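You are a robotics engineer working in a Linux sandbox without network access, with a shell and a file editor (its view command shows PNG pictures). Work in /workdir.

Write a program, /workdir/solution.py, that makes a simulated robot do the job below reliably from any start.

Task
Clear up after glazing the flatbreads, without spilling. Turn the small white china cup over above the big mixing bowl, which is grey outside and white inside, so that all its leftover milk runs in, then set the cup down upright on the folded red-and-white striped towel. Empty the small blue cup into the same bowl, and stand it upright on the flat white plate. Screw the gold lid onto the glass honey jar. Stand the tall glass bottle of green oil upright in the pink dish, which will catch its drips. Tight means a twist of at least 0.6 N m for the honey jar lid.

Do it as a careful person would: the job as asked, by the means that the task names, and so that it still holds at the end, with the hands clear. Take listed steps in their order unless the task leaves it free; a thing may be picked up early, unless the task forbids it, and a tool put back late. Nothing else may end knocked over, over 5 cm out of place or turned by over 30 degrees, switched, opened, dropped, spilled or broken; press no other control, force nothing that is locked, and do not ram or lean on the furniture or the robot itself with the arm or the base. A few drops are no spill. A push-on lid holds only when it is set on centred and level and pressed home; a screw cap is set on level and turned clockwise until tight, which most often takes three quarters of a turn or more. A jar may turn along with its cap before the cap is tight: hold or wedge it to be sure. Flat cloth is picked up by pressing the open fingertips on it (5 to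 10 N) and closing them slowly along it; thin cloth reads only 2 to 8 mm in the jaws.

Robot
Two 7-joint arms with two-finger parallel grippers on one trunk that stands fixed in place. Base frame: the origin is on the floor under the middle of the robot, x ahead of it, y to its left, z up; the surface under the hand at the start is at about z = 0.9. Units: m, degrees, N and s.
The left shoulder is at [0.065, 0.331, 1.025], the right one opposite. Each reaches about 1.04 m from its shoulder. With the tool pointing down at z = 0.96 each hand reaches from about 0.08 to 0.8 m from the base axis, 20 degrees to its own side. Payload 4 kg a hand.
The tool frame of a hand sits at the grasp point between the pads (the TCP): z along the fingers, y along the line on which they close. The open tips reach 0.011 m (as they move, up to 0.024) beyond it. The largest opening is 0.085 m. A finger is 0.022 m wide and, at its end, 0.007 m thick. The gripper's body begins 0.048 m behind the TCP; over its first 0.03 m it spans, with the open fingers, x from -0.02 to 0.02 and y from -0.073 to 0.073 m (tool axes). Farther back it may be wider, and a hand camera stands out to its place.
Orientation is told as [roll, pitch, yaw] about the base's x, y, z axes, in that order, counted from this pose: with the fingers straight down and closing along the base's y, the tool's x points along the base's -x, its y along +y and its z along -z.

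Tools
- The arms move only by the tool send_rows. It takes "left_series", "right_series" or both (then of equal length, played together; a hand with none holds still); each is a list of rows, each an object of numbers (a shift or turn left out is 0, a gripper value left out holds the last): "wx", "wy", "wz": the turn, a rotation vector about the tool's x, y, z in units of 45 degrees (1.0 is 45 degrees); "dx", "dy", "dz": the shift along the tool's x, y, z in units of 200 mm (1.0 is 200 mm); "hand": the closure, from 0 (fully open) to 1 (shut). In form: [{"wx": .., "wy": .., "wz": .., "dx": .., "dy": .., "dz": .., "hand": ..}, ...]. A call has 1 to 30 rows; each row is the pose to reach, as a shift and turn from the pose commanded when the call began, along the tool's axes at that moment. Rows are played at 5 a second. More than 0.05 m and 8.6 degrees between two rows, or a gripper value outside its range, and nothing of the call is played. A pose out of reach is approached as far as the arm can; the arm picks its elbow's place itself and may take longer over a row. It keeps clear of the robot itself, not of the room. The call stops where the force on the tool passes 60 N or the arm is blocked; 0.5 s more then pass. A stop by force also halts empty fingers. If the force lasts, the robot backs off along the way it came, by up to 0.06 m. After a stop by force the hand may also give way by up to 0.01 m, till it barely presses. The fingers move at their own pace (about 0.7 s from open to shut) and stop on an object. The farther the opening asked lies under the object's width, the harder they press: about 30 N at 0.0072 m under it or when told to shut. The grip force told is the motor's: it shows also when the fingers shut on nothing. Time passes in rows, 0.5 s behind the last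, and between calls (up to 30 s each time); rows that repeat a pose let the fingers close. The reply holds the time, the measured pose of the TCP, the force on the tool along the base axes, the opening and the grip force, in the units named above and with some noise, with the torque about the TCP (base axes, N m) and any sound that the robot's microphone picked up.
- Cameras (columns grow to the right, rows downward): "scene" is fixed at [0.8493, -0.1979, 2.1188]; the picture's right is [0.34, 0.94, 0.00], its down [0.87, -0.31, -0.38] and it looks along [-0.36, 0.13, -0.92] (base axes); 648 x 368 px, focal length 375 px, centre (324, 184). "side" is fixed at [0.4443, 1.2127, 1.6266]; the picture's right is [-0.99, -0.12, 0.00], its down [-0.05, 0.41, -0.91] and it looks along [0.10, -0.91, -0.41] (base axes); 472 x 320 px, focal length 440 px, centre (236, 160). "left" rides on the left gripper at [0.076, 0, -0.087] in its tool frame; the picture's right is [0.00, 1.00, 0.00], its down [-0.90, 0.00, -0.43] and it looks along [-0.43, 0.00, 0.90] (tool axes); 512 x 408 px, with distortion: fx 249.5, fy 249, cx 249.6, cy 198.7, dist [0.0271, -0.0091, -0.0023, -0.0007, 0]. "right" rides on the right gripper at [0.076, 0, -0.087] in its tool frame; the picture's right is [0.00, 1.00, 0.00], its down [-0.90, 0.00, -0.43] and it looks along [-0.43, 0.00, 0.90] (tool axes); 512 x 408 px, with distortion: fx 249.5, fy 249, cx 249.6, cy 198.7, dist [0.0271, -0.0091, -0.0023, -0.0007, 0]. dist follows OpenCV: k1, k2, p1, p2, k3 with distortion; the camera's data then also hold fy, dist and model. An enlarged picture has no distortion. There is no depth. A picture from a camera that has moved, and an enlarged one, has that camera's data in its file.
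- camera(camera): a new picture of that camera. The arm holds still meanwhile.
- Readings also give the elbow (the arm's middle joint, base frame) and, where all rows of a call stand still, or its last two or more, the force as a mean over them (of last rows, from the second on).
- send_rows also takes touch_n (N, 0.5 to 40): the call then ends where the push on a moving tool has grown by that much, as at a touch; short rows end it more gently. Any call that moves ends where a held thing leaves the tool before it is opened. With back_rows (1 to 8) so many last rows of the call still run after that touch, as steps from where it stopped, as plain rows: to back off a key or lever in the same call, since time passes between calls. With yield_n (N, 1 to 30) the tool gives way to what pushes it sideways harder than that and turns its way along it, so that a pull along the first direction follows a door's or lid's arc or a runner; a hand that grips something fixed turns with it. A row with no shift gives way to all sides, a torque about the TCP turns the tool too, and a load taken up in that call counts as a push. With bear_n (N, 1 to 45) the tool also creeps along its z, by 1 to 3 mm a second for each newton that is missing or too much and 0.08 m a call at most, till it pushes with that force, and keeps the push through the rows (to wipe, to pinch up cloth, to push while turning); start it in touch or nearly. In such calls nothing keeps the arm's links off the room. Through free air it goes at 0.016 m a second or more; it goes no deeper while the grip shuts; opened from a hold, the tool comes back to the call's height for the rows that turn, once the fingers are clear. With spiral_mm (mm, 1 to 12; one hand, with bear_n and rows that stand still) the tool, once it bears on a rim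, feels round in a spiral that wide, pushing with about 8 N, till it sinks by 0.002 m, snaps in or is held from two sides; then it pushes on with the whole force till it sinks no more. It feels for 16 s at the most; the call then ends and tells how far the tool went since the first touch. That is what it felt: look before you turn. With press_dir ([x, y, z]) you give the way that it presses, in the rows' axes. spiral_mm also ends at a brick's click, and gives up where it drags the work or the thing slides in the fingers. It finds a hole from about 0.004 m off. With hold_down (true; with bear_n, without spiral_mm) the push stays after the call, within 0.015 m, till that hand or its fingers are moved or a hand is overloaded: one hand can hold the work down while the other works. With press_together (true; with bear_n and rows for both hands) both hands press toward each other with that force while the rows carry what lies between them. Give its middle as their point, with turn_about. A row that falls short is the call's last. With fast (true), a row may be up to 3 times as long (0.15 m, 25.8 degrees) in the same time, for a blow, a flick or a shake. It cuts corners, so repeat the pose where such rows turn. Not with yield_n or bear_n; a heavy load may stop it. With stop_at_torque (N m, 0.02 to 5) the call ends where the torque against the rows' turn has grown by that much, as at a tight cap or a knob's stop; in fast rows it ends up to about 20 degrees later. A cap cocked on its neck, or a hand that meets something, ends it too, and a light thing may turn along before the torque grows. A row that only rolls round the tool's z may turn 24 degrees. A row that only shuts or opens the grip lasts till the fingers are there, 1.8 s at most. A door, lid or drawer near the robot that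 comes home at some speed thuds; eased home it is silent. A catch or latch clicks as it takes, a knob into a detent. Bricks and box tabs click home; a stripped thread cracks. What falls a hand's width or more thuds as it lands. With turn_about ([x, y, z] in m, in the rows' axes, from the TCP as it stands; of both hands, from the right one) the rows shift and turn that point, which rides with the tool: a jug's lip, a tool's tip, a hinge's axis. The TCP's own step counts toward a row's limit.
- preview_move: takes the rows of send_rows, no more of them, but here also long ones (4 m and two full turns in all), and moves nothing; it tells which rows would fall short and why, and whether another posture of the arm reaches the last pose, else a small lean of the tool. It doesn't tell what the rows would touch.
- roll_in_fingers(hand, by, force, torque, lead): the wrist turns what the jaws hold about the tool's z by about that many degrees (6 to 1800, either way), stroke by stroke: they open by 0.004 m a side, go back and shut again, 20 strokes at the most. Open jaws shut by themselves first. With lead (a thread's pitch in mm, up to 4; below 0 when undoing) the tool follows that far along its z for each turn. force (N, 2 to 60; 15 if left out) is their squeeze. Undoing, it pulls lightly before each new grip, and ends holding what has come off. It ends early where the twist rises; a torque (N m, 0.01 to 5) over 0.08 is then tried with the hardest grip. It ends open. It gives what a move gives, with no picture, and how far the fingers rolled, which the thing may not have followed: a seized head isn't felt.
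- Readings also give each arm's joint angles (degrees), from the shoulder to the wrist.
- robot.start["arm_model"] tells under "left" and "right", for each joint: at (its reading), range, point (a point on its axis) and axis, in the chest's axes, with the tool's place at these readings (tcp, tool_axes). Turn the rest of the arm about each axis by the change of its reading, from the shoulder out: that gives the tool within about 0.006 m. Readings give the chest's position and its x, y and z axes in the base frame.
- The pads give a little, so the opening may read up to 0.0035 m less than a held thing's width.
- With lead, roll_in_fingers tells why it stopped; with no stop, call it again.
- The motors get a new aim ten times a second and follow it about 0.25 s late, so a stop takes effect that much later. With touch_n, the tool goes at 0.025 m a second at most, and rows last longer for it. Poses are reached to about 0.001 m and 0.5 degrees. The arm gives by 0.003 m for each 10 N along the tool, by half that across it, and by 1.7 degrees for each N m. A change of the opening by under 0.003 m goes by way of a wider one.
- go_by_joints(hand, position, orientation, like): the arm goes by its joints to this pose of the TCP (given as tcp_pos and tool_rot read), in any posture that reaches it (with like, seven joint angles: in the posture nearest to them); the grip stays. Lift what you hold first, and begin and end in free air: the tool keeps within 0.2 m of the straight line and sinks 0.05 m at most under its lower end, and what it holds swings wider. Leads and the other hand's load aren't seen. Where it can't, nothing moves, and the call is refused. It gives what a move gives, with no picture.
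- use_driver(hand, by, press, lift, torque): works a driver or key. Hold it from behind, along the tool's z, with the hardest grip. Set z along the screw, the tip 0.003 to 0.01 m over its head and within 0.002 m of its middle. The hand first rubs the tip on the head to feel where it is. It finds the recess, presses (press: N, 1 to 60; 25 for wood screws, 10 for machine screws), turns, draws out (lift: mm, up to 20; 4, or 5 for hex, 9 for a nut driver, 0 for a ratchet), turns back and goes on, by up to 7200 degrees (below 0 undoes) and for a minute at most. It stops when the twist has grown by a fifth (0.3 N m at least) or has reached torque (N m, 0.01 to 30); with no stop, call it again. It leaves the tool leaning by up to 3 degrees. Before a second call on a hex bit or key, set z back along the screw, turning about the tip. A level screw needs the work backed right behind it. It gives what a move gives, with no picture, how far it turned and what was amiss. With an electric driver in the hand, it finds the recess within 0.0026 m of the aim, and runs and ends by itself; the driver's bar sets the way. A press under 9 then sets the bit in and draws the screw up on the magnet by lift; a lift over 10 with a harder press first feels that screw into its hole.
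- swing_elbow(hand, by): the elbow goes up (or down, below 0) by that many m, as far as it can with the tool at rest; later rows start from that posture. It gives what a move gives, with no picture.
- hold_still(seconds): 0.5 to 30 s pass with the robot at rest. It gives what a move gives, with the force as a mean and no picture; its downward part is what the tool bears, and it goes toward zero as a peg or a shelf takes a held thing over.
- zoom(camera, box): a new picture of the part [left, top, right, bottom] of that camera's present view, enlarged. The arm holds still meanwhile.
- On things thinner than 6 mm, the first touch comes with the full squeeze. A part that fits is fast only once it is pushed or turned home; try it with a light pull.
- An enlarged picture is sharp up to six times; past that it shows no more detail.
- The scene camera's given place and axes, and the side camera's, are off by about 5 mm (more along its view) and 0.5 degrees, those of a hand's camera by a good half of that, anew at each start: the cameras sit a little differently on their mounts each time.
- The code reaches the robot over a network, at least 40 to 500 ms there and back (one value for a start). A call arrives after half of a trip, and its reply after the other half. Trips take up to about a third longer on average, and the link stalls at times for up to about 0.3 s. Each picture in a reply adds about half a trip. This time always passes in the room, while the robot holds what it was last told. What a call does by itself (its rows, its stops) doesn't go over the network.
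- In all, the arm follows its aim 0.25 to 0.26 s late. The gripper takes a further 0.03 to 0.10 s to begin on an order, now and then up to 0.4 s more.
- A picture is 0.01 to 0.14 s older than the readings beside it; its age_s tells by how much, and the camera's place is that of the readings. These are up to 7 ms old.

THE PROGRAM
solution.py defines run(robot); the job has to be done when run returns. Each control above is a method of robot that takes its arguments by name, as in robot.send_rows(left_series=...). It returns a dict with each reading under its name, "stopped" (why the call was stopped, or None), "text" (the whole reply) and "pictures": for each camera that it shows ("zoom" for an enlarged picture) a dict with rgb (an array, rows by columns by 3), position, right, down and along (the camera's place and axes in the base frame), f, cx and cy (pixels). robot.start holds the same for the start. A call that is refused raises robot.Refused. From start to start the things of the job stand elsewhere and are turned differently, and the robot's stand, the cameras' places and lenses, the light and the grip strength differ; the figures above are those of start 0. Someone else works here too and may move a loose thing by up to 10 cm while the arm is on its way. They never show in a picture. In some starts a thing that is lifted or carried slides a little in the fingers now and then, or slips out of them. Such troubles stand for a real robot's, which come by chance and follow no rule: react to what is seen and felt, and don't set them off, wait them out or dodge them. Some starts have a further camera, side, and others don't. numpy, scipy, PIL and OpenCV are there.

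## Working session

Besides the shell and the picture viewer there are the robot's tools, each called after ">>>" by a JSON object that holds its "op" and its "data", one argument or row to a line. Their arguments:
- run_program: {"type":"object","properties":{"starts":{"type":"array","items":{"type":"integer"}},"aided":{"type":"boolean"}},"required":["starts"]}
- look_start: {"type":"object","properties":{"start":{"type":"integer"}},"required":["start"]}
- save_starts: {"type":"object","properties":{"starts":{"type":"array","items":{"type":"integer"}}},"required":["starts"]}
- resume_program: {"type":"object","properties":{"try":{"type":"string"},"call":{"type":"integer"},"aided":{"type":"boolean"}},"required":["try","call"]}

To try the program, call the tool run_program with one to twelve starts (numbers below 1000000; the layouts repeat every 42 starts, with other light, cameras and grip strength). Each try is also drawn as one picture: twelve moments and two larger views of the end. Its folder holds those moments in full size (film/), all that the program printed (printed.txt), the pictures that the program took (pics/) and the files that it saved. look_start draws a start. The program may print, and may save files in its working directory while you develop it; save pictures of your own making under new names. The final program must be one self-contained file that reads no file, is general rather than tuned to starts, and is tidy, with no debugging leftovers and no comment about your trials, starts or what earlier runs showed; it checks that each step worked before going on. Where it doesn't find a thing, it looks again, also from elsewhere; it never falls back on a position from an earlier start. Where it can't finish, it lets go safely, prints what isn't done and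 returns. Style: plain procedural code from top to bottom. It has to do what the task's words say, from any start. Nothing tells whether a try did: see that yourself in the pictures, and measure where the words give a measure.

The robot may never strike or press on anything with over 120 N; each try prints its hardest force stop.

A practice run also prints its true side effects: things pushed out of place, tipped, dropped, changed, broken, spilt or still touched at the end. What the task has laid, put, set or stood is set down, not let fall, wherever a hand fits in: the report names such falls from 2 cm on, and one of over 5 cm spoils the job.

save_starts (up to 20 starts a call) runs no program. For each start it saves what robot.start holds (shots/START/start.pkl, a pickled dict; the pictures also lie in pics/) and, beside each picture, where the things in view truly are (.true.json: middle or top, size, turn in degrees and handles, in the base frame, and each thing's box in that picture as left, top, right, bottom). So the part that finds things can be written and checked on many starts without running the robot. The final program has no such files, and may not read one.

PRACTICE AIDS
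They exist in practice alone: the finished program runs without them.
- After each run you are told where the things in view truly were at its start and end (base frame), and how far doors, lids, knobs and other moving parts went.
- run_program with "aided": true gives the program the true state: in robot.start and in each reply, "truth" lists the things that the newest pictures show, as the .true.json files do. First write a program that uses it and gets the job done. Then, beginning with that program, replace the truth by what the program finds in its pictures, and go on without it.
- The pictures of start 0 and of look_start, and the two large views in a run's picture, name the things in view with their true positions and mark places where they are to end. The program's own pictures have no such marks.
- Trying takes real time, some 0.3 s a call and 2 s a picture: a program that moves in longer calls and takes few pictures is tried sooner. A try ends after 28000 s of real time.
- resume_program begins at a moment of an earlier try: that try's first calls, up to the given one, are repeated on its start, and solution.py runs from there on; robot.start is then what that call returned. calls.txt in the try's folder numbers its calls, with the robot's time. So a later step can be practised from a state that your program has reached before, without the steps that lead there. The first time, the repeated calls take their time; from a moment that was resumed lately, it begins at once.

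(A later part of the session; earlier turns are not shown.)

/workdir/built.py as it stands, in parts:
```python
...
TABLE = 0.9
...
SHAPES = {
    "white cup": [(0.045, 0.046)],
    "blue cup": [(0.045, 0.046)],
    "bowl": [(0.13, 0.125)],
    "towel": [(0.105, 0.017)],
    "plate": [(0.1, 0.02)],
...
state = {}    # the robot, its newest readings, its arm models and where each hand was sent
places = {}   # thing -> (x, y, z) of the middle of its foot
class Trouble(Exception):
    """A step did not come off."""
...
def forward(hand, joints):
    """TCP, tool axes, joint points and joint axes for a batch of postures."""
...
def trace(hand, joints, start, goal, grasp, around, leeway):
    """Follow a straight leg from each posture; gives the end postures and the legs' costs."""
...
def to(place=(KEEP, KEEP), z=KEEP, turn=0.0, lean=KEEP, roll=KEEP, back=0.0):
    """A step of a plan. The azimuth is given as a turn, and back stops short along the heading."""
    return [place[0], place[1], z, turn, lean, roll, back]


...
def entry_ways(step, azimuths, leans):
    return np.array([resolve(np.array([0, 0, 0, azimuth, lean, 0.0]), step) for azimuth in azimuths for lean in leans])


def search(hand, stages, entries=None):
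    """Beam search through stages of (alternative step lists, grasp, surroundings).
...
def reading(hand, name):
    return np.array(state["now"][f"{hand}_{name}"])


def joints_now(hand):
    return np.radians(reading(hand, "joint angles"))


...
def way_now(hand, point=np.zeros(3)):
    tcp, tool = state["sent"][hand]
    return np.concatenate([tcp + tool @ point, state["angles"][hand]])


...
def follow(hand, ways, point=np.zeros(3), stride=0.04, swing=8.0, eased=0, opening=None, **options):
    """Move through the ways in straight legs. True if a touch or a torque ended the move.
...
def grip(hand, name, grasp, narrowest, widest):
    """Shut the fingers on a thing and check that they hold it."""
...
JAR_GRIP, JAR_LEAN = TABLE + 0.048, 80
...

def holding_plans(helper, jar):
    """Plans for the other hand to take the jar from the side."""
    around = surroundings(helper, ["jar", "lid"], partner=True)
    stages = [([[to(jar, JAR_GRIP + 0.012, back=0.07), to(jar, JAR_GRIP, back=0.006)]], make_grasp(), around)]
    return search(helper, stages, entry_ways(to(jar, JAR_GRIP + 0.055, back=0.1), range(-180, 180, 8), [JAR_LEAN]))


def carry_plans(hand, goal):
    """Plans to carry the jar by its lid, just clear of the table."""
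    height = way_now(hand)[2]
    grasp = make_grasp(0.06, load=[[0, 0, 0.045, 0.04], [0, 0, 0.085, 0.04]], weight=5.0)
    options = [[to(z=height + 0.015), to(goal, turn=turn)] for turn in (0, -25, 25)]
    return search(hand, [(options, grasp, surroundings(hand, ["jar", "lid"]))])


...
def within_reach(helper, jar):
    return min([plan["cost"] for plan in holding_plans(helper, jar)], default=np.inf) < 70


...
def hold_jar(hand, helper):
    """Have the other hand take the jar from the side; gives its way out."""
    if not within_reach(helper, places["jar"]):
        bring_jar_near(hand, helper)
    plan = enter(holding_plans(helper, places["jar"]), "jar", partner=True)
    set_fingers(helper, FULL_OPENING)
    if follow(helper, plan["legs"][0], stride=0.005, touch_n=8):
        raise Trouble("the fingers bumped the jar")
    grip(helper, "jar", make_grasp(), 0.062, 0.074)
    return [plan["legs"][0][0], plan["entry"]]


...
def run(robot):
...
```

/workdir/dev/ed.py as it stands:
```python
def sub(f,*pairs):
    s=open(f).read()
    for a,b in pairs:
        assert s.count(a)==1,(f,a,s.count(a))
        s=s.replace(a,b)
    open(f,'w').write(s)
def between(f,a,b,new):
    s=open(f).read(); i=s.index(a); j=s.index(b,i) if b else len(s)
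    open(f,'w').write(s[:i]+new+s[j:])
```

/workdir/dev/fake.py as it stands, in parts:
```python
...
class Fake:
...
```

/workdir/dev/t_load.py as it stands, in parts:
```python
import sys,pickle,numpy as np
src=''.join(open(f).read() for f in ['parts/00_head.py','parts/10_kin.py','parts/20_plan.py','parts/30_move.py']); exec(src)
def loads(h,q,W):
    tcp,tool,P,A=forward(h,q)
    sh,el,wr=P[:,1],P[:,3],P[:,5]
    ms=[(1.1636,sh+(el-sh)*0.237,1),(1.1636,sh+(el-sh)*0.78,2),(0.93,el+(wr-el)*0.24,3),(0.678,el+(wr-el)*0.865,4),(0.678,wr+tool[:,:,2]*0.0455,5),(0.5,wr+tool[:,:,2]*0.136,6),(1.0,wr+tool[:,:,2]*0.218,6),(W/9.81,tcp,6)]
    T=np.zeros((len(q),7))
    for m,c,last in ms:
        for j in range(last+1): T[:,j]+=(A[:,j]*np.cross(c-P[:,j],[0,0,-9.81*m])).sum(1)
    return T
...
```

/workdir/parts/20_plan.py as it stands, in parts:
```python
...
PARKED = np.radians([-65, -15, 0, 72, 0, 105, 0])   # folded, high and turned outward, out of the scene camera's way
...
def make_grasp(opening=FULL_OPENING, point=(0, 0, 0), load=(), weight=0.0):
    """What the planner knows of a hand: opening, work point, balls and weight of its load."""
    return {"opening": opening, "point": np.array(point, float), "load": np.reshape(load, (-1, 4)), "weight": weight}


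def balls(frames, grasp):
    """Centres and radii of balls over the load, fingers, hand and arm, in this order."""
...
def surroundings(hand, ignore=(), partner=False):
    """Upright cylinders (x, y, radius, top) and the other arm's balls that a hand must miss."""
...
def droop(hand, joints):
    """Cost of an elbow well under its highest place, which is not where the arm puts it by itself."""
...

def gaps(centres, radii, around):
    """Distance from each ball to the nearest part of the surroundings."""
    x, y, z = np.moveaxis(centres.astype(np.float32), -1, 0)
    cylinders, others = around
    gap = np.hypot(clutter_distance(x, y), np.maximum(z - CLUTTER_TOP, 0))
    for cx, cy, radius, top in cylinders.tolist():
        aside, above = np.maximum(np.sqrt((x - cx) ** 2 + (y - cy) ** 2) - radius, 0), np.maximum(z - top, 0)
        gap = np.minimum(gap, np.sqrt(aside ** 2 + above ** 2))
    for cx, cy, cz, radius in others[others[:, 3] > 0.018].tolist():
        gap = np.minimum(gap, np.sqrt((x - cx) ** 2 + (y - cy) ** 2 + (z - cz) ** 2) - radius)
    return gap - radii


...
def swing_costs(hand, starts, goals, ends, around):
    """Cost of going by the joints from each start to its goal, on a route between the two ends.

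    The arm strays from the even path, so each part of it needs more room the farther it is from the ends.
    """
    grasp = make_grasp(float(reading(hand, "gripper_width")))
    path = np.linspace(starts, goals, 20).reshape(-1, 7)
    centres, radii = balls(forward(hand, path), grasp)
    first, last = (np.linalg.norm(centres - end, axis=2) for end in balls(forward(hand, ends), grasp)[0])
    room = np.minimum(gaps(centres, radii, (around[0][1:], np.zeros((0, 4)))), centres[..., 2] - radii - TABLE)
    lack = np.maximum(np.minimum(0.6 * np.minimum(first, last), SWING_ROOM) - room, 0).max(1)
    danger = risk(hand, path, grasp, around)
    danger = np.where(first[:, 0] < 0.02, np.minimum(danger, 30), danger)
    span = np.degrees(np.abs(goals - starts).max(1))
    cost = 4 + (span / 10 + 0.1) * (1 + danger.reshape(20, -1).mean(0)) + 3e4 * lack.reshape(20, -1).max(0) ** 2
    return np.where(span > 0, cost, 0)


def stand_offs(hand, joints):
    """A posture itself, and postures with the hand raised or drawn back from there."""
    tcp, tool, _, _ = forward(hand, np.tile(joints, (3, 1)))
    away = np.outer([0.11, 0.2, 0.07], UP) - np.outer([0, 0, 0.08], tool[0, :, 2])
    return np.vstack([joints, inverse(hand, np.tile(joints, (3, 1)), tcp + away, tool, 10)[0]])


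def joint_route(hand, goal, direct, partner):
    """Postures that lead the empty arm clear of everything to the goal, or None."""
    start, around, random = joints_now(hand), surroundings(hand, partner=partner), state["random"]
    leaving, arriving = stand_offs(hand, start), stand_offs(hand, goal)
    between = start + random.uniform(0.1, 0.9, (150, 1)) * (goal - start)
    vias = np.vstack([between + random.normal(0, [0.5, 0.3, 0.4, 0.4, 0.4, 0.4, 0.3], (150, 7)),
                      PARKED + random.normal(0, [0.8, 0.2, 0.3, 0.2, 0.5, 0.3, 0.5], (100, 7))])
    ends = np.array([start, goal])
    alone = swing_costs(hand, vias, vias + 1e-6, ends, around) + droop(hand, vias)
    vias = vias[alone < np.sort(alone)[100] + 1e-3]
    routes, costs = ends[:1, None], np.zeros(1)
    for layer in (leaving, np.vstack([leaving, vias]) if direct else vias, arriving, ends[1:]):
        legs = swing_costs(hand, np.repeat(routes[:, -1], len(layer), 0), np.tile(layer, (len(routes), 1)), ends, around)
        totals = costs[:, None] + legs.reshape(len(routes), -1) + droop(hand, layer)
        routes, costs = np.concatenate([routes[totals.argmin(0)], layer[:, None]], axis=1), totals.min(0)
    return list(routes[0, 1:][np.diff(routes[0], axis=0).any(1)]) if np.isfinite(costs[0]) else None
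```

```bash
cd /workdir; cat > /tmp/e2.py <<'EOF'
import sys; sys.path.insert(0,'dev')
from ed import *
f='parts/20_plan.py'
sub(f,('gaps(centres, radii, (around[0][1:], np.zeros((0, 4))))','gaps(centres, radii, around)'))
between(f,'def joint_route(',None,'''def joint_route(hand, goal, direct, partner):
    """Postures that lead the empty arm clear of everything to the goal, or None."""
    ends, around, random = np.array([joints_now(hand), goal]), surroundings(hand, partner=partner), state["random"]
    leaving, arriving = (stand_offs(hand, end) for end in ends)
    between = ends[0] + random.uniform(0.1, 0.9, (80, 1)) * (goal - ends[0])
    vias = np.vstack([between + random.normal(0, [0.5, 0.3, 0.4, 0.4, 0.4, 0.4, 0.3], (80, 7)),
                      PARKED + random.normal(0, [0.8, 0.2, 0.3, 0.2, 0.5, 0.3, 0.5], (80, 7))])
    routes, costs = ends[:1, None], np.zeros(1)
    for layer in (leaving, np.vstack([leaving, vias]) if direct else vias, arriving, ends[1:]):
        starts, goals = np.repeat(routes[:, -1], len(layer), 0), np.tile(layer, (len(routes), 1))
        legs = swing_costs(hand, starts, goals, ends, around).reshape(len(routes), -1)
        totals = costs[:, None] + legs + droop(hand, layer)
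        routes, costs = np.concatenate([routes[totals.argmin(0)], layer[:, None]], axis=1), totals.min(0)
    return list(routes[0, 1:][np.diff(routes[0], axis=0).any(1)]) if np.isfinite(costs[0]) else None


''')
EOF
python3 /tmp/e2.py; ./build.sh
cat > dev/t_route.py <<'EOF'
# run the fake and report for each joint route the worst lack of room
import sys
src=open('/workdir/dev/fake.py').read().split("if __name__")[0]
exec(src)
_tr=joint_route
ROUTES=[]
def joint_route(hand,goal,direct,partner):
    t=time.process_time(); r=_tr(hand,goal,direct,partner); t=time.process_time()-t
    if r is None: ROUTES.append('None'); return r
    q=[joints_now(hand)]+r; path=np.vstack([np.linspace(a,b,60) for a,b in zip(q,q[1:])])
    c,rad=balls(forward(hand,path),make_grasp(float(reading(hand,'gripper_width')))); ar=surroundings(hand)
    g=np.minimum(gaps(c,rad,(ar[0][1:],np.zeros((0,4)))),c[...,2]-rad-TABLE); d=np.minimum(np.linalg.norm(c-c[0],axis=2),np.linalg.norm(c-c[-1],axis=2))
    far=g[d>0.12].min() if (d>0.12).any() else 1
    ROUTES.append('%d:%.0f'%(len(r),far*1000)); TT.append(t); return r
TT=[]
for n in sys.argv[2].split(','):
    LOG=[]; ROUTES.clear(); t=time.process_time(); R=Fake(int(n)); run(R); print(n,'cpu %.0f sim %.0f (joints %.0f) calls %d route %.2fs'%(time.process_time()-t,R.t,R.gbj,R.calls,np.mean(TT)),*ROUTES,flush=True)
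EOF
cat parts_v3/00* parts_v3/10* parts_v3/20* parts_v3/30* parts_v3/40* parts_v3/45* parts_v3/50* > /tmp/old.py; sed -n '/^def gaps/,/^def risk/p' parts/20_plan.py | head -n -1 >> /tmp/old.py
export OMP_NUM_THREADS=1 OPENBLAS_NUM_THREADS=1
(python3 dev/t_route.py built.py 31,34,29,8,33 > /tmp/a.txt 2>&1 &  python3 dev/t_route.py /tmp/old.py 31,34,29,8,33 > /tmp/b.txt 2>&1; wait); cat /tmp/a.txt; echo; cat /tmp/b.txt
```

```text
All done.
31 cpu 22 sim 251 (joints 91) calls 96 route 0.49s 1:134 2:125 2:96 2:117 1:107 3:93 3:88 1:129 1:90 2:165
All done.
34 cpu 25 sim 250 (joints 94) calls 91 route 0.50s 2:74 2:92 2:88 2:125 1:158 2:13 2:4 1:122 1:187 1:158
All done.
29 cpu 29 sim 305 (joints 124) calls 121 route 0.52s 2:88 3:133 2:105 2:99 2:99 2:61 2:66 1:112 1:88 1:78 2:161 3:144 2:106 2:120
All done.
8 cpu 30 sim 339 (joints 126) calls 131 route 0.53s 1:107 2:163 2:139 2:141 1:125 2:104 2:120 1:148 1:199 1:164 3:91 3:42 2:101 2:122 1:109 1:77
All done.
33 cpu 30 sim 296 (joints 117) calls 114 route 0.53s 2:90 3:108 1:155 2:195 2:96 2:86 2:88 1:164 2:94 2:95 1:104 1:119 2:106 2:120

All done.
31 cpu 17 sim 248 (joints 89) calls 93 route 0.07s 1:134 1:46 2:21 2:83 1:102 2:49 2:40 1:134 1:180 1:110
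All done.
34 cpu 21 sim 255 (joints 83) calls 95 route 0.07s 1:21 1:60 2:70 2:77 1:42 2:17 2:18 1:175 1:187 1:163
All done.
29 cpu 22 sim 290 (joints 108) calls 112 route 0.07s 1:46 2:48 1:11 1:33 1:43 2:60 2:54 1:124 1:87 1:77 1:73 1:131 1:65 1:67
All done.
8 cpu 22 sim 330 (joints 117) calls 124 route 0.08s 1:107 1:84 1:64 1:60 1:123 2:68 2:55 1:150 1:203 1:166 2:39 None 2:29 2:65 2:102 1:108 1:78
All done.
33 cpu 24 sim 289 (joints 102) calls 110 route 0.08s 1:28 2:48 1:98 2:97 1:55 1:33 1:33 1:157 2:55 2:55 1:99 1:131 1:65 1:70
```

```bash
cd /workdir; cat > /tmp/dbg.py <<'EOF'
import sys
exec(open('/workdir/dev/fake.py').read().split("if __name__")[0])
np.set_printoptions(precision=3,suppress=True,linewidth=200)
_tr=joint_route
def joint_route(hand,goal,direct,partner):
    r=_tr(hand,goal,direct,partner)
    if r is None or not partner: return r
    q=[joints_now(hand)]+r; path=np.vstack([np.linspace(a,b,20) for a,b in zip(q,q[1:])])
    fr=forward(hand,path);c,rad=balls(fr,make_grasp(float(reading(hand,'gripper_width')))); ar=surroundings(hand,partner=True)
    print({k:v[:2] for k,v in places.items()}); print(np.degrees(q).round())
    G={k:gaps(c,rad,(np.array([(*p[:2],r_,p[2]+h) for r_,h in SHAPES[k]]),np.zeros((0,4)))) for k,p in places.items()}
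    G['clutter']=gaps(c,rad,(np.zeros((0,4)),np.zeros((0,4)))); G['arm']=gaps(c,rad,(np.zeros((0,4)),ar[1])); G['trunk']=gaps(c,rad,(ar[0][:1],np.zeros((0,4))))
    for i in range(0,len(path),2):
        k=min(G,key=lambda k:G[k][i].min()-1e-4*(k=='clutter')); print(i,fr[0][i],k,G[k][i].argmin(),G[k][i].min().round(3),'bowl',G['bowl'][i].min().round(3))
    return r
LOG=[];R=Fake(int(sys.argv[2])); run(R); print(LOG)
EOF
OMP_NUM_THREADS=1 python3 /tmp/dbg.py built.py 34
```

```text
{'bottle': array([0.479, 0.433]), 'dish': array([0.64 , 0.267]), 'bowl': array([ 0.578, -0.213]), 'towel': array([ 0.306, -0.009]), 'plate': array([0.859, 0.016]), 'jar': array([ 0.512, -0.412]), 'white cup': array([ 0.306, -0.009]), 'blue cup': array([0.859, 0.016])}
[[ -65.  -15.    0.   72.    0.  105.    0.]
 [ -45.  -16.   -9.   51.   75.   96.   57.]
 [  63.   58.  -32.   81.  125.   74. -127.]]
0 [0.167 0.556 1.308] trunk 16 0.117 bowl 0.563
2 [0.147 0.576 1.327] trunk 16 0.118 bowl 0.564
4 [0.127 0.593 1.35 ] trunk 16 0.12 bowl 0.565
6 [0.108 0.609 1.379] trunk 16 0.121 bowl 0.565
8 [0.089 0.621 1.412] trunk 16 0.123 bowl 0.566
10 [0.071 0.63  1.447] trunk 16 0.125 bowl 0.567
12 [0.054 0.635 1.486] trunk 16 0.127 bowl 0.568
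14 [0.036 0.635 1.525] trunk 16 0.129 bowl 0.569
16 [0.017 0.631 1.565] trunk 16 0.132 bowl 0.57
18 [-0.002  0.622  1.605] trunk 16 0.134 bowl 0.57
20 [-0.012  0.616  1.624] trunk 16 0.136 bowl 0.571
22 [0.124 0.668 1.614] trunk 16 0.185 bowl 0.573
24 [0.277 0.674 1.592] trunk 16 0.223 bowl 0.571
26 [0.431 0.626 1.556] bottle 2 0.216 bowl 0.565
28 [0.568 0.527 1.506] bottle 2 0.156 bowl 0.497
30 [0.671 0.382 1.441] bottle 8 0.151 bowl 0.394
32 [0.722 0.206 1.362] arm 15 0.199 bowl 0.279
34 [0.713 0.017 1.27 ] arm 15 0.113 bowl 0.184
36 [ 0.64  -0.163  1.168] arm 15 0.075 bowl 0.091
38 [ 0.508 -0.31   1.059] bowl 6 0.019 bowl 0.019
{'bottle': array([0.479, 0.433]), 'dish': array([0.64 , 0.267]), 'bowl': array([ 0.578, -0.213]), 'towel': array([ 0.306, -0.009]), 'plate': array([0.859, 0.016]), 'jar': array([ 0.512, -0.412]), 'white cup': array([ 0.306, -0.009]), 'blue cup': array([0.859, 0.016])}
[[  63.   58.  -32.   81.  125.   74. -127.]
 [ -70.  -22.   12.   39.   56.   55.   -6.]
 [ -65.  -15.    0.   72.    0.  105.    0.]]
0 [ 0.424 -0.365  1.003] arm 15 0.009 bowl 0.027
2 [ 0.617 -0.22   1.112] bowl 8 0.041 bowl 0.041
4 [ 0.742 -0.019  1.223] arm 15 0.121 bowl 0.156
6 [0.783 0.208 1.331] bottle 16 0.186 bowl 0.276
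8 [0.738 0.429 1.436] bottle 19 0.158 bowl 0.43
10 [0.618 0.611 1.533] bottle 20 0.16 bowl 0.532
12 [0.441 0.73  1.622] bottle 15 0.236 bowl 0.567
14 [0.237 0.768 1.7  ] trunk 16 0.22 bowl 0.572
16 [0.036 0.719 1.764] trunk 16 0.167 bowl 0.57
18 [-0.128  0.59   1.812] trunk 16 0.103 bowl 0.563
20 [-0.187  0.5    1.829] trunk 16 0.07 bowl 0.557
22 [-0.156  0.558  1.779] trunk 16 0.075 bowl 0.558
24 [-0.12   0.605  1.723] trunk 16 0.08 bowl 0.559
26 [-0.079  0.64   1.662] trunk 16 0.085 bowl 0.559
28 [-0.036  0.661  1.6  ] trunk 16 0.09 bowl 0.56
30 [0.008 0.67  1.537] trunk 16 0.095 bowl 0.56
32 [0.051 0.664 1.477] trunk 16 0.1 bowl 0.561
34 [0.09  0.646 1.42 ] trunk 16 0.105 bowl 0.562
36 [0.125 0.617 1.369] trunk 16 0.11 bowl 0.562
38 [0.155 0.578 1.326] trunk 16 0.115 bowl 0.563
All done.
['white:l236/40', 'blue :l225/40', 'lid:r89', 'jar:l67', 'bottl:l28']
```

```bash
cd /workdir; grep -E "^(12[3-8]|14[3-6]) " runs/022_start157/log.txt | cut -c1-260; echo; grep -E "^(14[8-9]|15[0-4]|16[7-9]|170) |REFUSED" runs/022_start160/log.txt | cut -c1-420; python3 dev/t_swing.py runs/022* | tail -24 | cut -c1-300
```

```text
123 t221.9 close_jar/screw r 12 p [0.6027, -0.2913, 1.0081] r [0.0, -0.4, 125.1] F [-0.8, -1.7, 9.6] T [-0.18, 0.13, 0.04] w 0.0588 q [-16, 40, -42, 65, 25, 84, -76] 
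124 t226.9 travel/go_to_posture l 0 p [0.4463, 0.5544, 1.5461] r [8.4, 72.2, -112.8] F [-0.1, 0.1, 0.3] T [0.0, -0.01, -0.02] w 0.0848 q [24, -2, 16, 54, 62, 83, -49] 
125 t229.8 go_to_posture/go_to_posture l 0 p [0.6704, 0.1474, 1.3588] r [-15.9, 85.3, -163.1] F [0.9, 0.2, -0.9] T [0.0, -0.04, 0.04] w 0.0848 q [48, 26, 5, 68, 84, 76, -91] 
126 t232.8 go_to_posture/go_to_posture l 0 p [0.5049, -0.2705, 1.0027] r [0.3, 80.3, 168.4] F [0.0, -0.5, -0.6] T [0.02, 0.0, -0.02] w 0.0848 q [69, 54, -11, 82, 108, 70, -134] 
127 t233.6 hold_jar/set_fingers l 1 p [0.5053, -0.27, 1.0031] r [0.2, 80.3, 168.3] F [-0.3, 0.3, 0.3] T [0.01, -0.02, -0.02] w 0.0848 q [69, 54, -11, 82, 108, 70, -134] 
128 t239.9 close_jar/hold_jar l 25 p [0.5954, -0.2907, 0.9486] r [0.2, 80.3, 168.3] F [-0.2, 0.1, 0.5] T [0.02, -0.01, -0.01] w 0.0848 q [63, 64, -8, 69, 112, 62, -133] 
143 t256.1 release/set_fingers l 1 p [0.5954, -0.2903, 0.9485] r [-0.9, 79.8, 166.4] F [-0.5, -0.3, -0.1] T [-0.02, 0.02, -0.02] w 0.0848 q [63, 63, -8, 70, 113, 62, -133] 
144 t258.1 attempt/close_jar l 7 p [0.5019, -0.2691, 1.0038] r [-1.0, 79.8, 166.2] F [0.4, -0.1, -0.7] T [0.01, 0.0, -0.01] w 0.0848 q [69, 53, -11, 83, 108, 69, -134] 
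145 t261.4 travel/go_to_posture l 0 p [0.7331, 0.1594, 1.4132] r [53.2, 67.5, -105.6] F [0.2, 1.0, 0.3] T [-0.01, 0.0, -0.02] w 0.0848 q [20, 26, -29, 52, 81, 68, -86] 
146 t264.4 go_to_posture/go_to_posture l 0 p [0.46, 0.5961, 1.3517] r [-10.4, 45.3, -125.4] F [0.5, 0.1, 0.0] T [-0.01, 0.04, -0.01] w 0.0848 q [-22, 5, -13, 62, 40, 86, -43] 

148 t271.3 carry_jar/lower r 8 p [0.4372, -0.3507, 1.0086] r [-0.1, -0.1, -165.2] F [0.1, -0.9, -4.6] T [-0.02, -0.03, -0.01] w 0.0588 q [-30, 15, -34, 99, 9, 69, 9] {'stopped': "stopped in row 4 (right hand): the force on the tool changed by as much as was asked; the commanded pose now lies on the row's line, as far along as the tool got", 'stopped in row 4 (right hand)': "the force on the tool changed by as much as
149 t277.9 travel/go_to_posture l 0 p [0.5914, 0.4383, 1.7623] r [173.6, 56.5, 8.1] F [-0.1, 0.0, 0.3] T [0.02, -0.04, -0.02] w 0.0851 q [-14, 1, -6, 61, -50, -9, 50] 
150 t280.6 go_to_posture/go_to_posture l 0 p [0.7377, -0.008, 1.3733] r [117.6, 72.8, -69.8] F [-0.2, 0.0, 0.1] T [-0.02, -0.01, 0.02] w 0.0851 q [29, 26, -17, 79, -56, -44, 46] 
REFUSED go_by_joints {'hand': 'left', 'position': [0.34890524071410733, -0.30375284372141126, 1.0029999999999997], 'orientation': [2.4172215579122726e-13, 79.99999999999999, 152.00000000000023], 'like': [72.08861177778137, 50.31226687852974, -25.005969430354607, 96.71071514024352, -62.18082136017661, -79.14688509728177, 40.58526270758559]} go_by_joints was refused: it found no way there; nothing moved
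151 t282.8 travel/go_to_posture l 0 p [0.6393, 0.0941, 1.5095] r [105.9, 57.3, -59.0] F [0.4, 0.3, 0.3] T [0.02, 0.03, -0.01] w 0.0851 q [43, 18, -9, 66, -81, -68, 62] 
152 t286.0 travel/go_to_posture l 0 p [0.3486, -0.3038, 1.0035] r [-0.3, 80.0, 151.7] F [-0.7, -0.1, -0.1] T [0.0, 0.03, 0.01] w 0.0851 q [72, 50, -26, 97, -62, -80, 41] 
153 t287.6 hold_jar/set_fingers l 1 p [0.3487, -0.3037, 1.0034] r [-0.4, 80.0, 151.7] F [0.3, 0.6, -0.1] T [0.03, -0.01, 0.02] w 0.0851 q [72, 50, -26, 97, -62, -80, 41] 
154 t293.1 close_jar/hold_jar l 25 p [0.432, -0.3472, 0.9473] r [-0.4, 80.0, 151.6] F [-0.6, 0.1, -0.2] T [0.03, -0.01, 0.02] w 0.0851 q [67, 60, -22, 85, -54, -72, 41] 
167 t306.6 release/set_fingers l 1 p [0.4317, -0.3482, 0.9479] r [0.9, 80.1, 151.8] F [0.4, -0.6, -0.2] T [0.0, 0.01, 0.0] w 0.0852 q [66, 60, -22, 86, -53, -71, 40] 
168 t308.6 attempt/close_jar l 7 p [0.349, -0.3014, 1.0032] r [1.0, 80.1, 151.9] F [-1.2, 0.1, 0.6] T [-0.02, 0.01, -0.01] w 0.0852 q [72, 50, -25, 98, -61, -79, 39] 
169 t312.4 go_to_posture/go_to_posture l 0 p [0.6618, -0.0347, 1.5501] r [143.6, 60.1, -60.6] F [0.2, 0.0, 0.2] T [0.03, -0.01, -0.05] w 0.0852 q [25, 17, -19, 74, -36, -33, 27] 
170 t315.4 go_to_posture/go_to_posture l 0 p [0.3572, 0.323, 1.8929] r [-169.6, 47.2, 18.0] F [-0.4, 0.0, -0.7] T [-0.02, 0.03, 0.02] w 0.0852 q [-19, -16, -10, 51, -10, 13, 13] 
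269
-0.028 white cup u0.35 ball7 ends-0.020 152 55 r span56 dt3.4
-0.014 bottle u0.04 ball0 ends-0.008 145 192 l span37 dt2.9
-0.004 bottle u0.10 ball0 ends0.040 146 185 l span57 dt3.6
-0.004 bottle u0.63 ball20 ends0.086 155 124 l span64 dt4.1
-0.004 bottle u0.10 ball0 ends0.010 155 190 l span37 dt2.9
-0.004 bottle u0.09 ball0 ends0.015 5063 208 l span35 dt2.9
0.009 bowl u0.41 ball0 ends0.092 141 28 r span40 dt3.0
0.012 white cup u0.08 ball3 ends0.025 152 56 r span64 dt3.6
0.013 bowl u0.75 ball0 ends0.123 147 98 r span43 dt3.1
0.015 bowl u0.77 ball0 ends0.146 155 62 r span41 dt2.7
0.016 bottle u0.08 ball0 ends0.023 152 185 l span37 dt2.7
0.016 bowl u0.08 ball0 ends0.037 5063 105 r span35 dt3.1
0.017 bowl u0.86 ball3 ends0.078 154 144 l span43 dt3.7
0.02 bottle u0.19 ball2 ends0.049 5063 176 l span83 dt5.0
0.022 bottle u0.84 ball4 ends0.055 147 53 l span48 dt3.2
0.023 bowl u0.15 ball0 ends0.079 145 87 r span36 dt3.4
0.023 bowl u0.13 ball4 ends0.062 157 145 l span48 dt3.3
0.023 bowl u0.11 ball0 ends0.057 5023 88 r span37 dt3.5
0.025 bowl u0.13 ball3 ends0.091 154 161 l span47 dt3.3
0.025 bowl u0.87 ball4 ends0.061 157 126 l span43 dt3.0
0.026 bowl u0.71 ball0 ends0.164 145 62 r span41 dt3.1
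0.026 bowl u0.13 ball3 ends0.068 160 169 l span47 dt3.8
[(np.float64(0.025), 'bowl', 'u0.87', 'ball4', 'ends0.061', 157, 126, 'l', 'span43', 'dt3.0'), (np.float64(0.023), 'bowl', 'u0.13', 'ball4', 'ends0.062', 157, 145, 'l', 'span48', 'dt3.3'), (np.float64(0.03), 'bowl', 'u0.89', 'ball3', 'ends0.070', 160, 152, 'l', 'span32', 'dt3.2'), (np.float64(0.026)
```

```bash
cd /workdir; sed -n 116,126p runs/022_start160/log.txt | cut -c1-250; cat > /tmp/e3.py <<'EOF'
import sys; sys.path.insert(0,'dev')
from ed import *
f='parts/50_job.py'
between(f,'def holding_plans(','def carry_plans','''def holding_plans(helper, jar):
    """Plans for the other hand to come down from free air and take the jar from the side."""
    grasp, around = make_grasp(), surroundings(helper, ["jar", "lid"], partner=True)
    descents = [[to(jar, TABLE + height, turn, back=0.11), to(jar, JAR_GRIP + 0.055, back=0.1)]
                for turn in range(-48, 49, 8) for height in (0.14, 0.19)]
    stages = [([[to()]], grasp, surroundings(helper)), (descents, grasp, around),
              ([[to(jar, JAR_GRIP + 0.012, back=0.07), to(jar, JAR_GRIP, back=0.006)]], grasp, around)]
    return search(helper, stages, entry_ways(to(jar, TABLE + 0.27, back=0.2), range(-180, 180, 10), [JAR_LEAN]))


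''')
sub(f,('''    if follow(helper, plan["legs"][0], stride=0.005, touch_n=8):
        raise Trouble("the fingers bumped the jar")
    grip(helper, "jar", make_grasp(), 0.062, 0.074)
    return [plan["legs"][0][0], plan["entry"]]
''','''    follow(helper, plan["legs"][1], stride=0.025)
    if follow(helper, plan["legs"][2], stride=0.005, touch_n=8):
        raise Trouble("the fingers bumped the jar")
    grip(helper, "jar", make_grasp(), 0.062, 0.074)
    return np.vstack(plan["legs"])[-2::-1]
'''),('default=np.inf) < 70','default=np.inf) < 90'))
EOF
python3 /tmp/e3.py; ./build.sh; export OMP_NUM_THREADS=1 OPENBLAS_NUM_THREADS=1;  python3 /tmp/dbg.py built.py 34 | awk 'NR<5 || /arm|bowl [0-9]+ |\[\[|^ \[|done|white/' | cut -c1-150
```

```text
119 t209.7 close_jar/screw r 23 p [0.5118, -0.4134, 1.007] r [0.2, -0.2, -34.8] F [-0.7, 1.4, 11.9] T [0.02, 0.17, 0.07] w 0.0583 q [-150, -56, -79, 84, -57, 102, -153] 
120 t211.3 release/set_fingers r 1 p [0.5118, -0.4134, 1.007] r [0.2, -0.2, -34.9] F [-0.4, 0.1, 0.3] T [-0.02, 0.0, 0.0] w 0.0803 q [-150, -56, -79, 84, -57, 102, -153] 
121 t216.5 screw/regrip_lid r 23 p [0.5121, -0.4134, 1.007] r [0.3, -0.3, 145.1] F [-0.3, -0.5, -0.1] T [-0.01, 0.03, 0.0] w 0.0803 q [-156, -34, -118, 84, -29, 81, 4] 
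122 t217.4 screw/regrip_lid r 1 p [0.5119, -0.413, 1.0092] r [-0.2, -0.3, 145.2] F [1.1, 0.4, -0.1] T [-0.01, 0.04, -0.01] w 0.0803 q [-156, -33, -118, 84, -30, 81, 5] 
123 t219.1 grip/set_fingers r 1 p [0.5121, -0.4131, 1.0089] r [-0.2, -0.4, 145.2] F [-0.6, 0.4, -0.1] T [0.0, -0.03, 0.01] w 0.0582 q [-156, -33, -118, 84, -30, 81, 5] 
124 t222.1 close_jar/screw r 12 p [0.5125, -0.4142, 1.0079] r [-0.4, -0.3, 55.4] F [-0.4, -0.5, 11.0] T [-0.05, 0.03, 0.08] w 0.0582 q [-150, -46, -94, 84, -46, 91, -71] 
125 t225.3 bring_jar_near/carry_jar r 12 p [0.4731, -0.3813, 1.0165] r [0.5, -0.3, 54.8] F [0.3, 0.4, -5.3] T [-0.03, 0.03, -0.02] w 0.0582 q [-141, -43, -89, 91, -43, 91, -72] 
126 t226.7 carry_jar/lower r 8 p [0.4736, -0.3821, 1.0084] r [0.5, -0.3, 54.9] F [0.0, 0.8, -5.9] T [0.03, -0.01, -0.03] w 0.0582 q [-141, -44, -89, 92, -44, 90, -72] {'stopped': "stopped in row 4 (right hand): the force on the tool changed by as muc
!!!! Trying to screw the lid onto the honey jar: no clear way to the jar.
127 t227.5 back_off/set_fingers l 1 p [0.1673, 0.5561, 1.3081] r [0.0, 18.2, -115.2] F [-0.4, 0.2, -0.5] T [-0.02, 0.03, 0.0] w 0.0851 q [-63, -15, 1, 72, 1, 105, -1] 
128 t228.4 put_down/lower r 7 p [0.4735, -0.3824, 1.0082] r [0.0, -0.4, 54.9] F [0.1, 0.1, -5.3] T [0.0, -0.01, -0.01] w 0.0582 q [-141, -43, -89, 92, -44, 89, -72] {'stopped': "stopped in row 2 (right hand): the force on the tool changed by as much 
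{'bottle': array([0.479, 0.433]), 'dish': array([0.64 , 0.267]), 'bowl': array([ 0.578, -0.213]), 'towel': array([ 0.306, -0.009]), 'plate': array([0.
[[-65. -15.   0.  72.   0. 105.   0.]
 [-63. -16.  -7.  56. -13.  57.  39.]
 [ 25.  19. -46. 118. -20. -36.  29.]]
36 [ 0.522 -0.128  1.235] arm 10 0.174 bowl 0.185
38 [ 0.421 -0.198  1.19 ] arm 10 0.113 bowl 0.152
{'bottle': array([0.479, 0.433]), 'dish': array([0.64 , 0.267]), 'bowl': array([ 0.578, -0.213]), 'towel': array([ 0.306, -0.009]), 'plate': array([0.
[[ 26.  19. -45. 118. -20. -35.  28.]
 [-61. -18.  19.  36. -22.  67.  47.]
 [-65. -15.   0.  72.   0. 105.   0.]]
0 [ 0.365 -0.222  1.169] arm 10 0.08 bowl 0.135
2 [ 0.5   -0.154  1.224] arm 10 0.133 bowl 0.172
4 [ 0.608 -0.047  1.29 ] arm 15 0.232 bowl 0.244
All done.
['white:l236/40', 'blue :l225/40', 'lid:r89', 'jar:l41', 'bottl:l28']
```

```bash
cd /workdir; export OMP_NUM_THREADS=1 OPENBLAS_NUM_THREADS=1
(python3 dev/t_route.py built.py $(seq -s, 0 2 41) > /tmp/a.txt 2>&1 &  python3 dev/t_route.py built.py $(seq -s, 1 2 41) > /tmp/b.txt 2>&1; wait) & sleep 575; cat /tmp/a.txt /tmp/b.txt | grep -v "^All done" | cut -c1-200
```

```text
0 cpu 24 sim 246 (joints 84) calls 94 route 0.53s 2:152 2:91 2:111 2:147 2:99 2:140 2:179 1:157 1:179 1:168
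2 cpu 25 sim 246 (joints 80) calls 92 route 0.52s 1:105 2:125 1:160 2:164 2:76 2:131 2:157 1:146 1:91 1:84
Trying to screw the lid onto the honey jar: the other hand cannot get at the jar.
Trying to screw the lid onto the honey jar: the other hand cannot get at the jar.
Trying to screw the lid onto the honey jar: the other hand cannot get at the jar.
Trying to screw the lid onto the honey jar: the other hand cannot get at the jar.
Trying to screw the lid onto the honey jar: the other hand cannot get at the jar.
Trying to screw the lid onto the honey jar: the other hand cannot get at the jar.
Trying to screw the lid onto the honey jar: the other hand cannot get at the jar.
Trying to screw the lid onto the honey jar: the other hand cannot get at the jar.
Trying to screw the lid onto the honey jar: the other hand cannot get at the jar.
Trying to screw the lid onto the honey jar: the other hand cannot get at the jar.
Not done: screw the lid onto the honey jar.
4 cpu 54 sim 350 (joints 122) calls 176 route 0.53s 1:121 2:94 1:139 3:93 2:90 1:137 1:160 1:134 1:128 1:130 1:148 1:134 1:122 1:133 2:73 2:122 1:186 1:149 1:189 1:145 1:148 1:134 1:128 1:130 1:148 1:
6 cpu 25 sim 247 (joints 91) calls 94 route 0.53s 2:121 3:189 2:87 2:141 2:69 2:151 2:102 1:117 2:115 2:116
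8 cpu 28 sim 332 (joints 114) calls 130 route 0.53s 1:107 2:163 2:139 2:141 1:125 2:133 2:113 1:148 1:202 1:166 3:88 2:81 1:121 2:169 1:109 1:78
10 cpu 24 sim 254 (joints 85) calls 95 route 0.53s 2:109 2:102 2:110 2:140 1:151 2:160 2:156 1:130 2:81 2:102
Trying to screw the lid onto the honey jar: the other hand cannot get at the jar.
Trying to screw the lid onto the honey jar: the other hand cannot get at the jar.
12 cpu 29 sim 313 (joints 119) calls 126 route 0.53s 1:97 2:71 2:98 2:76 2:109 2:103 1:123 1:91 2:126 1:150 1:151 2:117 3:86 2:136
14 cpu 23 sim 261 (joints 90) calls 96 route 0.53s 1:97 1:140 2:100 2:157 1:70 2:125 2:114 1:110 1:66 1:93
16 cpu 13 sim 260 (joints 90) calls 101 route 0.51s 2:120 3:153 2:142 2:146 1:160 2:105 2:140 1:151 2:92 2:100
18 cpu 18 sim 248 (joints 77) calls 95 route 0.50s 1:119 1:117 2:127 2:87 1:121 2:121 2:131 1:141 1:79 1:70
!!short left [4.98491494e-10] [[-136.   -8. -135.  105.  176.   16. -182.]]
!!short left [3.89822288e-11] [[-155.   -9. -151.  102.  202.   18. -205.]]
!!short left [3.86316027e-11] [[-168.  -12. -161.   98.  221.   21. -222.]]
!!short left [1.29529086e-11] [[-175.  -15. -166.   94.  234.   25. -234.]]
!!short left [2.13351806e-12] [[-180.  -18. -169.   89.  244.   30. -242.]]
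!!short left [2.79324163e-13] [[-183.  -22. -171.   84.  250.   34. -248.]]
!!short left [2.02274332e-14] [[-185.  -25. -172.   79.  255.   38. -253.]]
!!short left [1.03294179e-14] [[-186.  -28. -172.   74.  259.   41. -257.]]
!!short left [1.05437619e-14] [[-187.  -31. -172.   70.  261.   44. -260.]]
!!short left [8.14967267e-15] [[-188.  -33. -172.   66.  263.   46. -262.]]
!!short left [5.76955505e-15] [[-188.  -35. -173.   63.  265.   48. -264.]]
!!short left [3.62695702e-15] [[-189.  -36. -173.   60.  266.   49. -265.]]
!!short left [1.99689278e-15] [[-189.  -37. -173.   59.  266.   50. -266.]]
!!short left [1.04629128e-15] [[-189.  -37. -173.   58.  267.   50. -267.]]
!!short left [3.88830422e-16] [[-189.  -37. -173.   58.  267.   50. -267.]]
!!short left [1.5088957e-16] [[-189.  -37. -173.   58.  267.   50. -267.]]
!!short left [0.] [[-189.  -37. -173.   58.  267.   50. -267.]]
!!short left [0.] [[-189.  -37. -173.   58.  267.   50. -267.]]
!!short left [0.] [[-189.  -37. -173.   58.  267.   50. -267.]]
!!short left [0.] [[-189.  -37. -173.   58.  267.   50. -267.]]
!!short left [0.] [[-189.  -37. -173.   58.  267.   50. -267.]]
!!short left [0.] [[-189.  -37. -173.   58.  267.   50. -267.]]
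!!short left [5.66114649e-16] [[-189.  -37. -173.   58.  266.   50. -266.]]
!!short left [8.32259051e-16] [[-189.  -38. -173.   59.  266.   50. -265.]]
!!short left [6.86054867e-16] [[-189.  -38. -173.   60.  265.   50. -264.]]
!!short left [6.80903571e-16] [[-189.  -38. -173.   60.  265.   50. -263.]]
!!short left [6.24795145e-16] [[-189.  -38. -173.   61.  264.   50. -263.]]
!!short left [6.68841207e-16] [[-189.  -38. -174.   61.  264.   50. -262.]]
!!short left [5.68375605e-16] [[-189.  -38. -174.   62.  263.   50. -261.]]
!!short left [5.7084063e-16] [[-189.  -38. -174.   62.  263.   50. -260.]]
!!short left [6.40357813e-16] [[-190.  -38. -174.   63.  262.   50. -259.]]
!!short left [3.65229402e-16] [[-190.  -38. -174.   63.  262.   50. -258.]]
!!short left [6.87037201e-16] [[-190.  -38. -174.   64.  261.   50. -258.]]
!!short left [5.21755585e-16] [[-190.  -39. -174.   64.  261.   50. -257.]]
!!short left [5.5519448e-16] [[-190.  -39. -174.   65.  260.   50. -256.]]
!!short left [6.50568977e-16] [[-190.  -39. -174.   65.  260.   50. -255.]]
!!short left [7.37971552e-16] [[-190.  -39. -175.   66.  259.   50. -254.]]
!!short left [4.9380754e-16] [[-190.  -39. -175.   66.  259.   50. -253.]]
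!!short left [5.2682822e-16] [[-190.  -39. -175.   67.  258.   50. -253.]]
!!short left [0.] [[-190.  -39. -175.   67.  258.   50. -253.]]
!!short left [1.77333059e-15] [[-191.  -38. -175.   70.  258.   52. -251.]]
!!short left [1.10911157e-15] [[-192.  -36. -175.   73.  258.   53. -250.]]
!!short left [9.22568619e-16] [[-193.  -35. -174.   75.  257.   55. -249.]]
!!short left [5.81657324e-16] [[-194.  -33. -174.   78.  257.   57. -248.]]
!!short left [7.66328776e-16] [[-196.  -32. -174.   80.  257.   58. -247.]]
!!short left [2.10800565e-16] [[-197.  -31. -174.   83.  257.   60. -246.]]
Trying to stand the oil bottle in the dish: no clear way back for the left arm.
!!short left [8.42367476e-16] [[-198.  -29. -173.   85.  258.   62. -245.]]
!!short left [5.12800658e-16] [[-200.  -28. -173.   86.  258.   63. -245.]]
!!short left [5.5745275e-16] [[-201.  -27. -172.   88.  259.   65. -244.]]
!!short left [6.0391121e-17] [[-202.  -26. -172.   90.  259.   67. -244.]]
!!short left [6.7144549e-16] [[-204.  -25. -171.   91.  260.   69. -244.]]
!!short left [0.] [[-204.  -25. -171.   91.  260.   69. -244.]]
Trying to take the arms away: no clear way back for the left arm.
Trying to take the arms away: no clear way back for the left arm.
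Trying to take the arms away: no clear way back for the left arm.
Trying to take the arms away: no clear way back for the left arm.
Trying to take the arms away: no clear way back for the left arm.
Trying to take the arms away: no clear way back for the left arm.
Trying to take the arms away: no clear way back for the left arm.
Trying to take the arms away: no clear way back for the left arm.
20 cpu 33 sim 253 (joints 79) calls 99 route 0.49s 2:144 2:171 2:110 2:128 2:84 3:80 2:88 1:155 2:70 None None None None None None None None None None None None None None None None None None None None
22 cpu 19 sim 241 (joints 81) calls 89 route 0.48s 2:139 2:116 2:74 2:118 1:152 2:97 2:106 1:160 1:169 1:91
24 cpu 15 sim 252 (joints 82) calls 99 route 0.47s 2:114 3:115 2:168 2:110 1:131 2:133 2:159 1:148 1:185 1:145
26 cpu 16 sim 288 (joints 108) calls 112 route 0.46s 1:90 1:99 2:101 2:103 1:79 2:98 2:133 1:157 2:128 2:52 1:78 1:86 1:79 2:87
28 cpu 15 sim 252 (joints 84) calls 95 route 0.45s 1:135 2:100 2:103 2:129 2:102 2:107 2:113 2:163 1:194 1:171
30 cpu 15 sim 291 (joints 99) calls 116 route 0.44s 2:126 2:111 2:105 2:102 1:152 2:88 2:69 1:133 1:85 2:84 1:122 2:153 1:80 2:81
32 cpu 14 sim 247 (joints 82) calls 96 route 0.43s 2:123 2:113 2:138 2:135 1:157 2:111 2:193 1:128 1:63 1:84
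34 cpu 14 sim 254 (joints 84) calls 93 route 0.42s 2:74 2:92 2:88 2:125 1:158 2:140 2:149 1:122 1:187 1:158
36 cpu 16 sim 303 (joints 117) calls 119 route 0.41s 2:132 2:104 2:136 2:70 2:91 2:90 3:95 1:169 2:94 2:103 2:112 2:112 2:106 2:119
38 cpu 16 sim 250 (joints 80) calls 95 route 0.41s 2:145 1:91 2:115 2:125 1:150 2:156 2:117 1:133 2:78 2:72
40 cpu 22 sim 331 (joints 116) calls 131 route 0.41s 2:87 3:131 2:115 2:93 1:131 2:101 2:148 1:156 1:195 1:170 1:96 2:89 1:124 1:115 2:105 2:120
1 cpu 26 sim 258 (joints 85) calls 95 route 0.54s 1:115 1:91 2:116 2:91 2:92 2:102 2:93 2:142 1:208 2:104
3 cpu 23 sim 253 (joints 92) calls 96 route 0.52s 2:96 3:133 2:128 1:114 2:108 2:157 2:100 1:117 1:92 1:142
5 cpu 23 sim 245 (joints 85) calls 92 route 0.52s 2:104 3:100 2:101 2:108 2:127 2:130 2:178 1:144 1:184 1:166
7 cpu 25 sim 258 (joints 89) calls 92 route 0.52s 1:141 2:104 1:75 2:126 1:96 2:126 2:110 1:117 1:69 2:76
Trying to screw the lid onto the honey jar: the other hand cannot get at the jar.
9 cpu 24 sim 274 (joints 96) calls 111 route 0.52s 2:111 2:136 2:116 2:130 2:95 1:130 1:141 3:142 2:98 1:110 1:196 1:104
11 cpu 28 sim 318 (joints 124) calls 122 route 0.52s 2:76 2:103 2:125 2:74 2:106 2:103 2:129 1:102 2:62 2:101 2:116 2:97 1:83 2:120
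13 cpu 27 sim 292 (joints 112) calls 109 route 0.52s 1:94 2:133 1:168 2:163 2:80 2:129 2:103 1:126 2:131 2:89 1:107 2:131 1:98 1:98
15 cpu 25 sim 245 (joints 84) calls 92 route 0.53s 2:114 2:125 1:110 2:104 1:117 2:100 2:134 1:173 2:155 2:113
17 cpu 30 sim 311 (joints 104) calls 120 route 0.53s 1:114 1:154 1:87 2:114 1:161 2:114 2:112 1:160 1:111 2:102 1:146 2:155 2:106 2:91
19 cpu 17 sim 300 (joints 110) calls 119 route 0.50s 1:107 2:136 2:135 2:138 1:160 2:81 2:118 1:134 2:87 2:104 2:122 2:138 2:105 2:119
21 cpu 20 sim 244 (joints 83) calls 90 route 0.50s 2:72 2:101 1:133 2:100 2:86 2:169 2:181 1:145 1:189 1:141
23 cpu 21 sim 300 (joints 111) calls 121 route 0.49s 2:110 2:98 2:166 2:93 1:146 2:135 2:106 1:154 2:134 3:98 2:114 2:131 2:106 2:118
25 cpu 17 sim 254 (joints 80) calls 99 route 0.48s 2:86 2:106 2:137 2:84 1:130 2:96 2:111 1:139 2:116 2:138
27 cpu 21 sim 314 (joints 105) calls 122 route 0.47s 1:88 2:103 1:84 2:144 1:176 2:103 2:134 1:164 1:93 2:128 1:148 2:154 2:97 2:129
29 cpu 16 sim 302 (joints 115) calls 119 route 0.46s 2:88 3:133 2:105 2:99 2:99 2:88 2:111 1:112 1:89 1:80 2:91 3:147 2:106 2:120
31 cpu 14 sim 251 (joints 86) calls 92 route 0.45s 1:134 2:125 2:96 2:117 1:107 2:153 2:142 1:129 1:180 1:119
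33 cpu 16 sim 301 (joints 117) calls 114 route 0.44s 2:90 3:108 1:155 2:195 2:96 2:105 2:101 1:164 2:129 2:90 1:76 1:94 2:106 2:119
35 cpu 14 sim 294 (joints 105) calls 115 route 0.43s 1:112 1:96 2:126 2:79 1:103 2:136 2:102 2:160 1:80 2:105 1:120 2:147 2:104 2:120
37 cpu 13 sim 247 (joints 88) calls 94 route 0.42s 2:89 3:108 3:95 2:183 2:108 2:139 2:111 1:178 1:181 1:146
39 cpu 15 sim 304 (joints 118) calls 119 route 0.41s 2:90 3:121 2:144 1:88 2:98 2:109 2:147 1:162 2:111 2:99 2:97 2:128 2:106 2:120
41 cpu 14 sim 257 (joints 88) calls 100 route 0.41s 2:128 3:133 2:87 2:105 1:71 2:164 2:102 1:151 2:121 2:115
```

```bash
cd /workdir; cat > /tmp/milk.py <<'EOF'
import json,glob,numpy as np
for f in sorted(glob.glob('runs/022_*/milk.jsonl')):
    L=[json.loads(l) for l in open(f)]; out=[]
    for d in L:
        m=[v for k,v in d['mean'].items() if 'force' in k][0]; out.append('%s%.2f'%('B' if d['before'] else 'a',m[2]))
    print(f.split('/')[1],*out)
print(L[0])
EOF
python3 /tmp/milk.py; cat dev/t_held.py
```

```text
022_start141 B-2.27 a-2.04 B-2.33 a-1.99
022_start145 B-2.35 a-1.92 B-2.29 a-1.98
022_start146 B-2.40 a-2.02 B-2.39 a-2.04
022_start147 B-2.53 a-1.92 B-2.39 a-1.81
022_start152 B-2.35 a-1.86 B-2.42 a-1.83
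022_start154 B-2.31 a-2.06 B-2.32 a-1.92
022_start155 B-2.57 a-1.83 B-2.32 a-1.89
022_start157 B-2.35 a-1.84 B-2.29 a-2.05
022_start160 B-2.51 a-1.79 B-2.39 a-1.86
022_start5023 B-2.27 a-2.08 B-2.49 a-2.11
022_start5040 B-2.40 a-2.18 B-2.24 a-1.83
022_start5063 B-2.22 a-1.94 B-2.43 a-2.08
{'n': 56, 'before': True, 'what': 'with the white cup (pour)', 'way': [0.7529588597011179, -0.21998030701363208, 1.11, 20.0, 40.0, 0.0], 'F': [0.4, 0.4, -1.8], 'mean': {'right_mean force': [-0.08, 0.08, -2.22]}}
import json,re,sys,glob,numpy as np
from scipy.spatial.transform import Rotation
np.set_printoptions(precision=1,suppress=True,linewidth=200)
for run in sys.argv[1:]:
    L={}
    for l in open(run+'/log.txt'):
        m=re.match(r'(\d+) t\S+ (\S+) (.) \d+ p (\[.*?\]) r (\[.*?\]) F (\[.*?\]) T (\[.*?\]) w (\S+)',l)
        if m: L[int(m[1])]=(m[2],np.array(eval(m[4])),np.array(eval(m[5])),float(m[8]))
    seen=set(); print(run)
    for l in open(run+'/looks.jsonl'):
        d=json.loads(l); ks=[k for k in L if k<d['n']]
        if not ks or max(ks) in seen: continue
        seen.add(max(ks)); fn,p,r,w=L[max(ks)]; R=Rotation.from_euler('xyz',r,degrees=True).as_matrix()@np.diag([-1,1,-1])
        for n,t in d['truth'].items():
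            if t[2]>0.93 and n!='lid' or n=='lid' and t[2]>1.0: print('   ',d['n'],n,'w %.1f'%(w*1000),'xy rel',((np.array(t[:2])-p[:2])@np.array([R[:2,1],[R[1,1],-R[0,1]]]).T)*1000,'foot %.1f'%((t[2]-p[2])*1000),'tilt',t[3])
```

```bash
cd /workdir; cat > /tmp/dbg2.py <<'EOF'
import sys
exec(open('/workdir/dev/fake.py').read().split("if __name__")[0])
np.set_printoptions(precision=3,suppress=True,linewidth=200)
_adv=advance
def advance(hand,stages,what):
    plans=search(hand,stages); full=bool(plans); plans=plans or search(hand,stages[:2])
    if 'bottle' in what and plans:
        p=plans[0]; print(what,full,'cost %.0f'%p['cost'],'q',np.degrees(joints_now(hand)).round(),'way',way_now(hand),'->',p['legs'][0][-1])
        j,c=trace(hand,joints_now(hand)[None],way_now(hand)[None],p['legs'][0][-1][None],stages[0][1],stages[0][2],True); print('     pred',np.degrees(j).round(),c)
    return _adv(hand,stages,what)
LOG=[];R=Fake(int(sys.argv[2])); run(R); print(LOG); print(np.degrees(state['arms']['left']['range']).T)
EOF
OMP_NUM_THREADS=1 python3 /tmp/dbg2.py built.py 20 | grep -v "short\|Trying"
```

```text
with the bottle (take) True cost 37 q [ -39.  -14.  -86.  110.   74.   82. -108.] way [ 0.422  0.265  1.308 40.    86.     0.   ] -> [ 0.519  0.346  1.238 40.    86.     0.   ]
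     pred [[ -78.  -18.  -98.  120.   89.   54. -126.]] [5.099]
with the bottle (lift) True cost 32 q [ -78.  -18.  -98.  120.   88.   54. -126.] way [ 0.519  0.346  1.238 40.    86.     0.   ] -> [ 0.519  0.346  1.31  40.    86.     0.   ]
     pred [[ -61.   -8.  -89.  110.   86.   65. -110.]] [3.849]
with the bottle (carry) True cost 28 q [ -61.   -8.  -88.  110.   86.   65. -110.] way [ 0.519  0.346  1.31  40.    86.     0.   ] -> [  0.873   0.252   1.31  -35.     86.      0.   ]
     pred [[ -31.   46.  -52.   56.  136.  -25. -101.]] [18.5]
All done.
['white:r242/40', 'blue :r232/40', 'lid:r62', 'jar:l24', 'bottl:l47']
[[-175. -126. -175.    2. -175. -117. -175.]
 [ 175.  126.  175.  145.  175.  117.  175.]]
```

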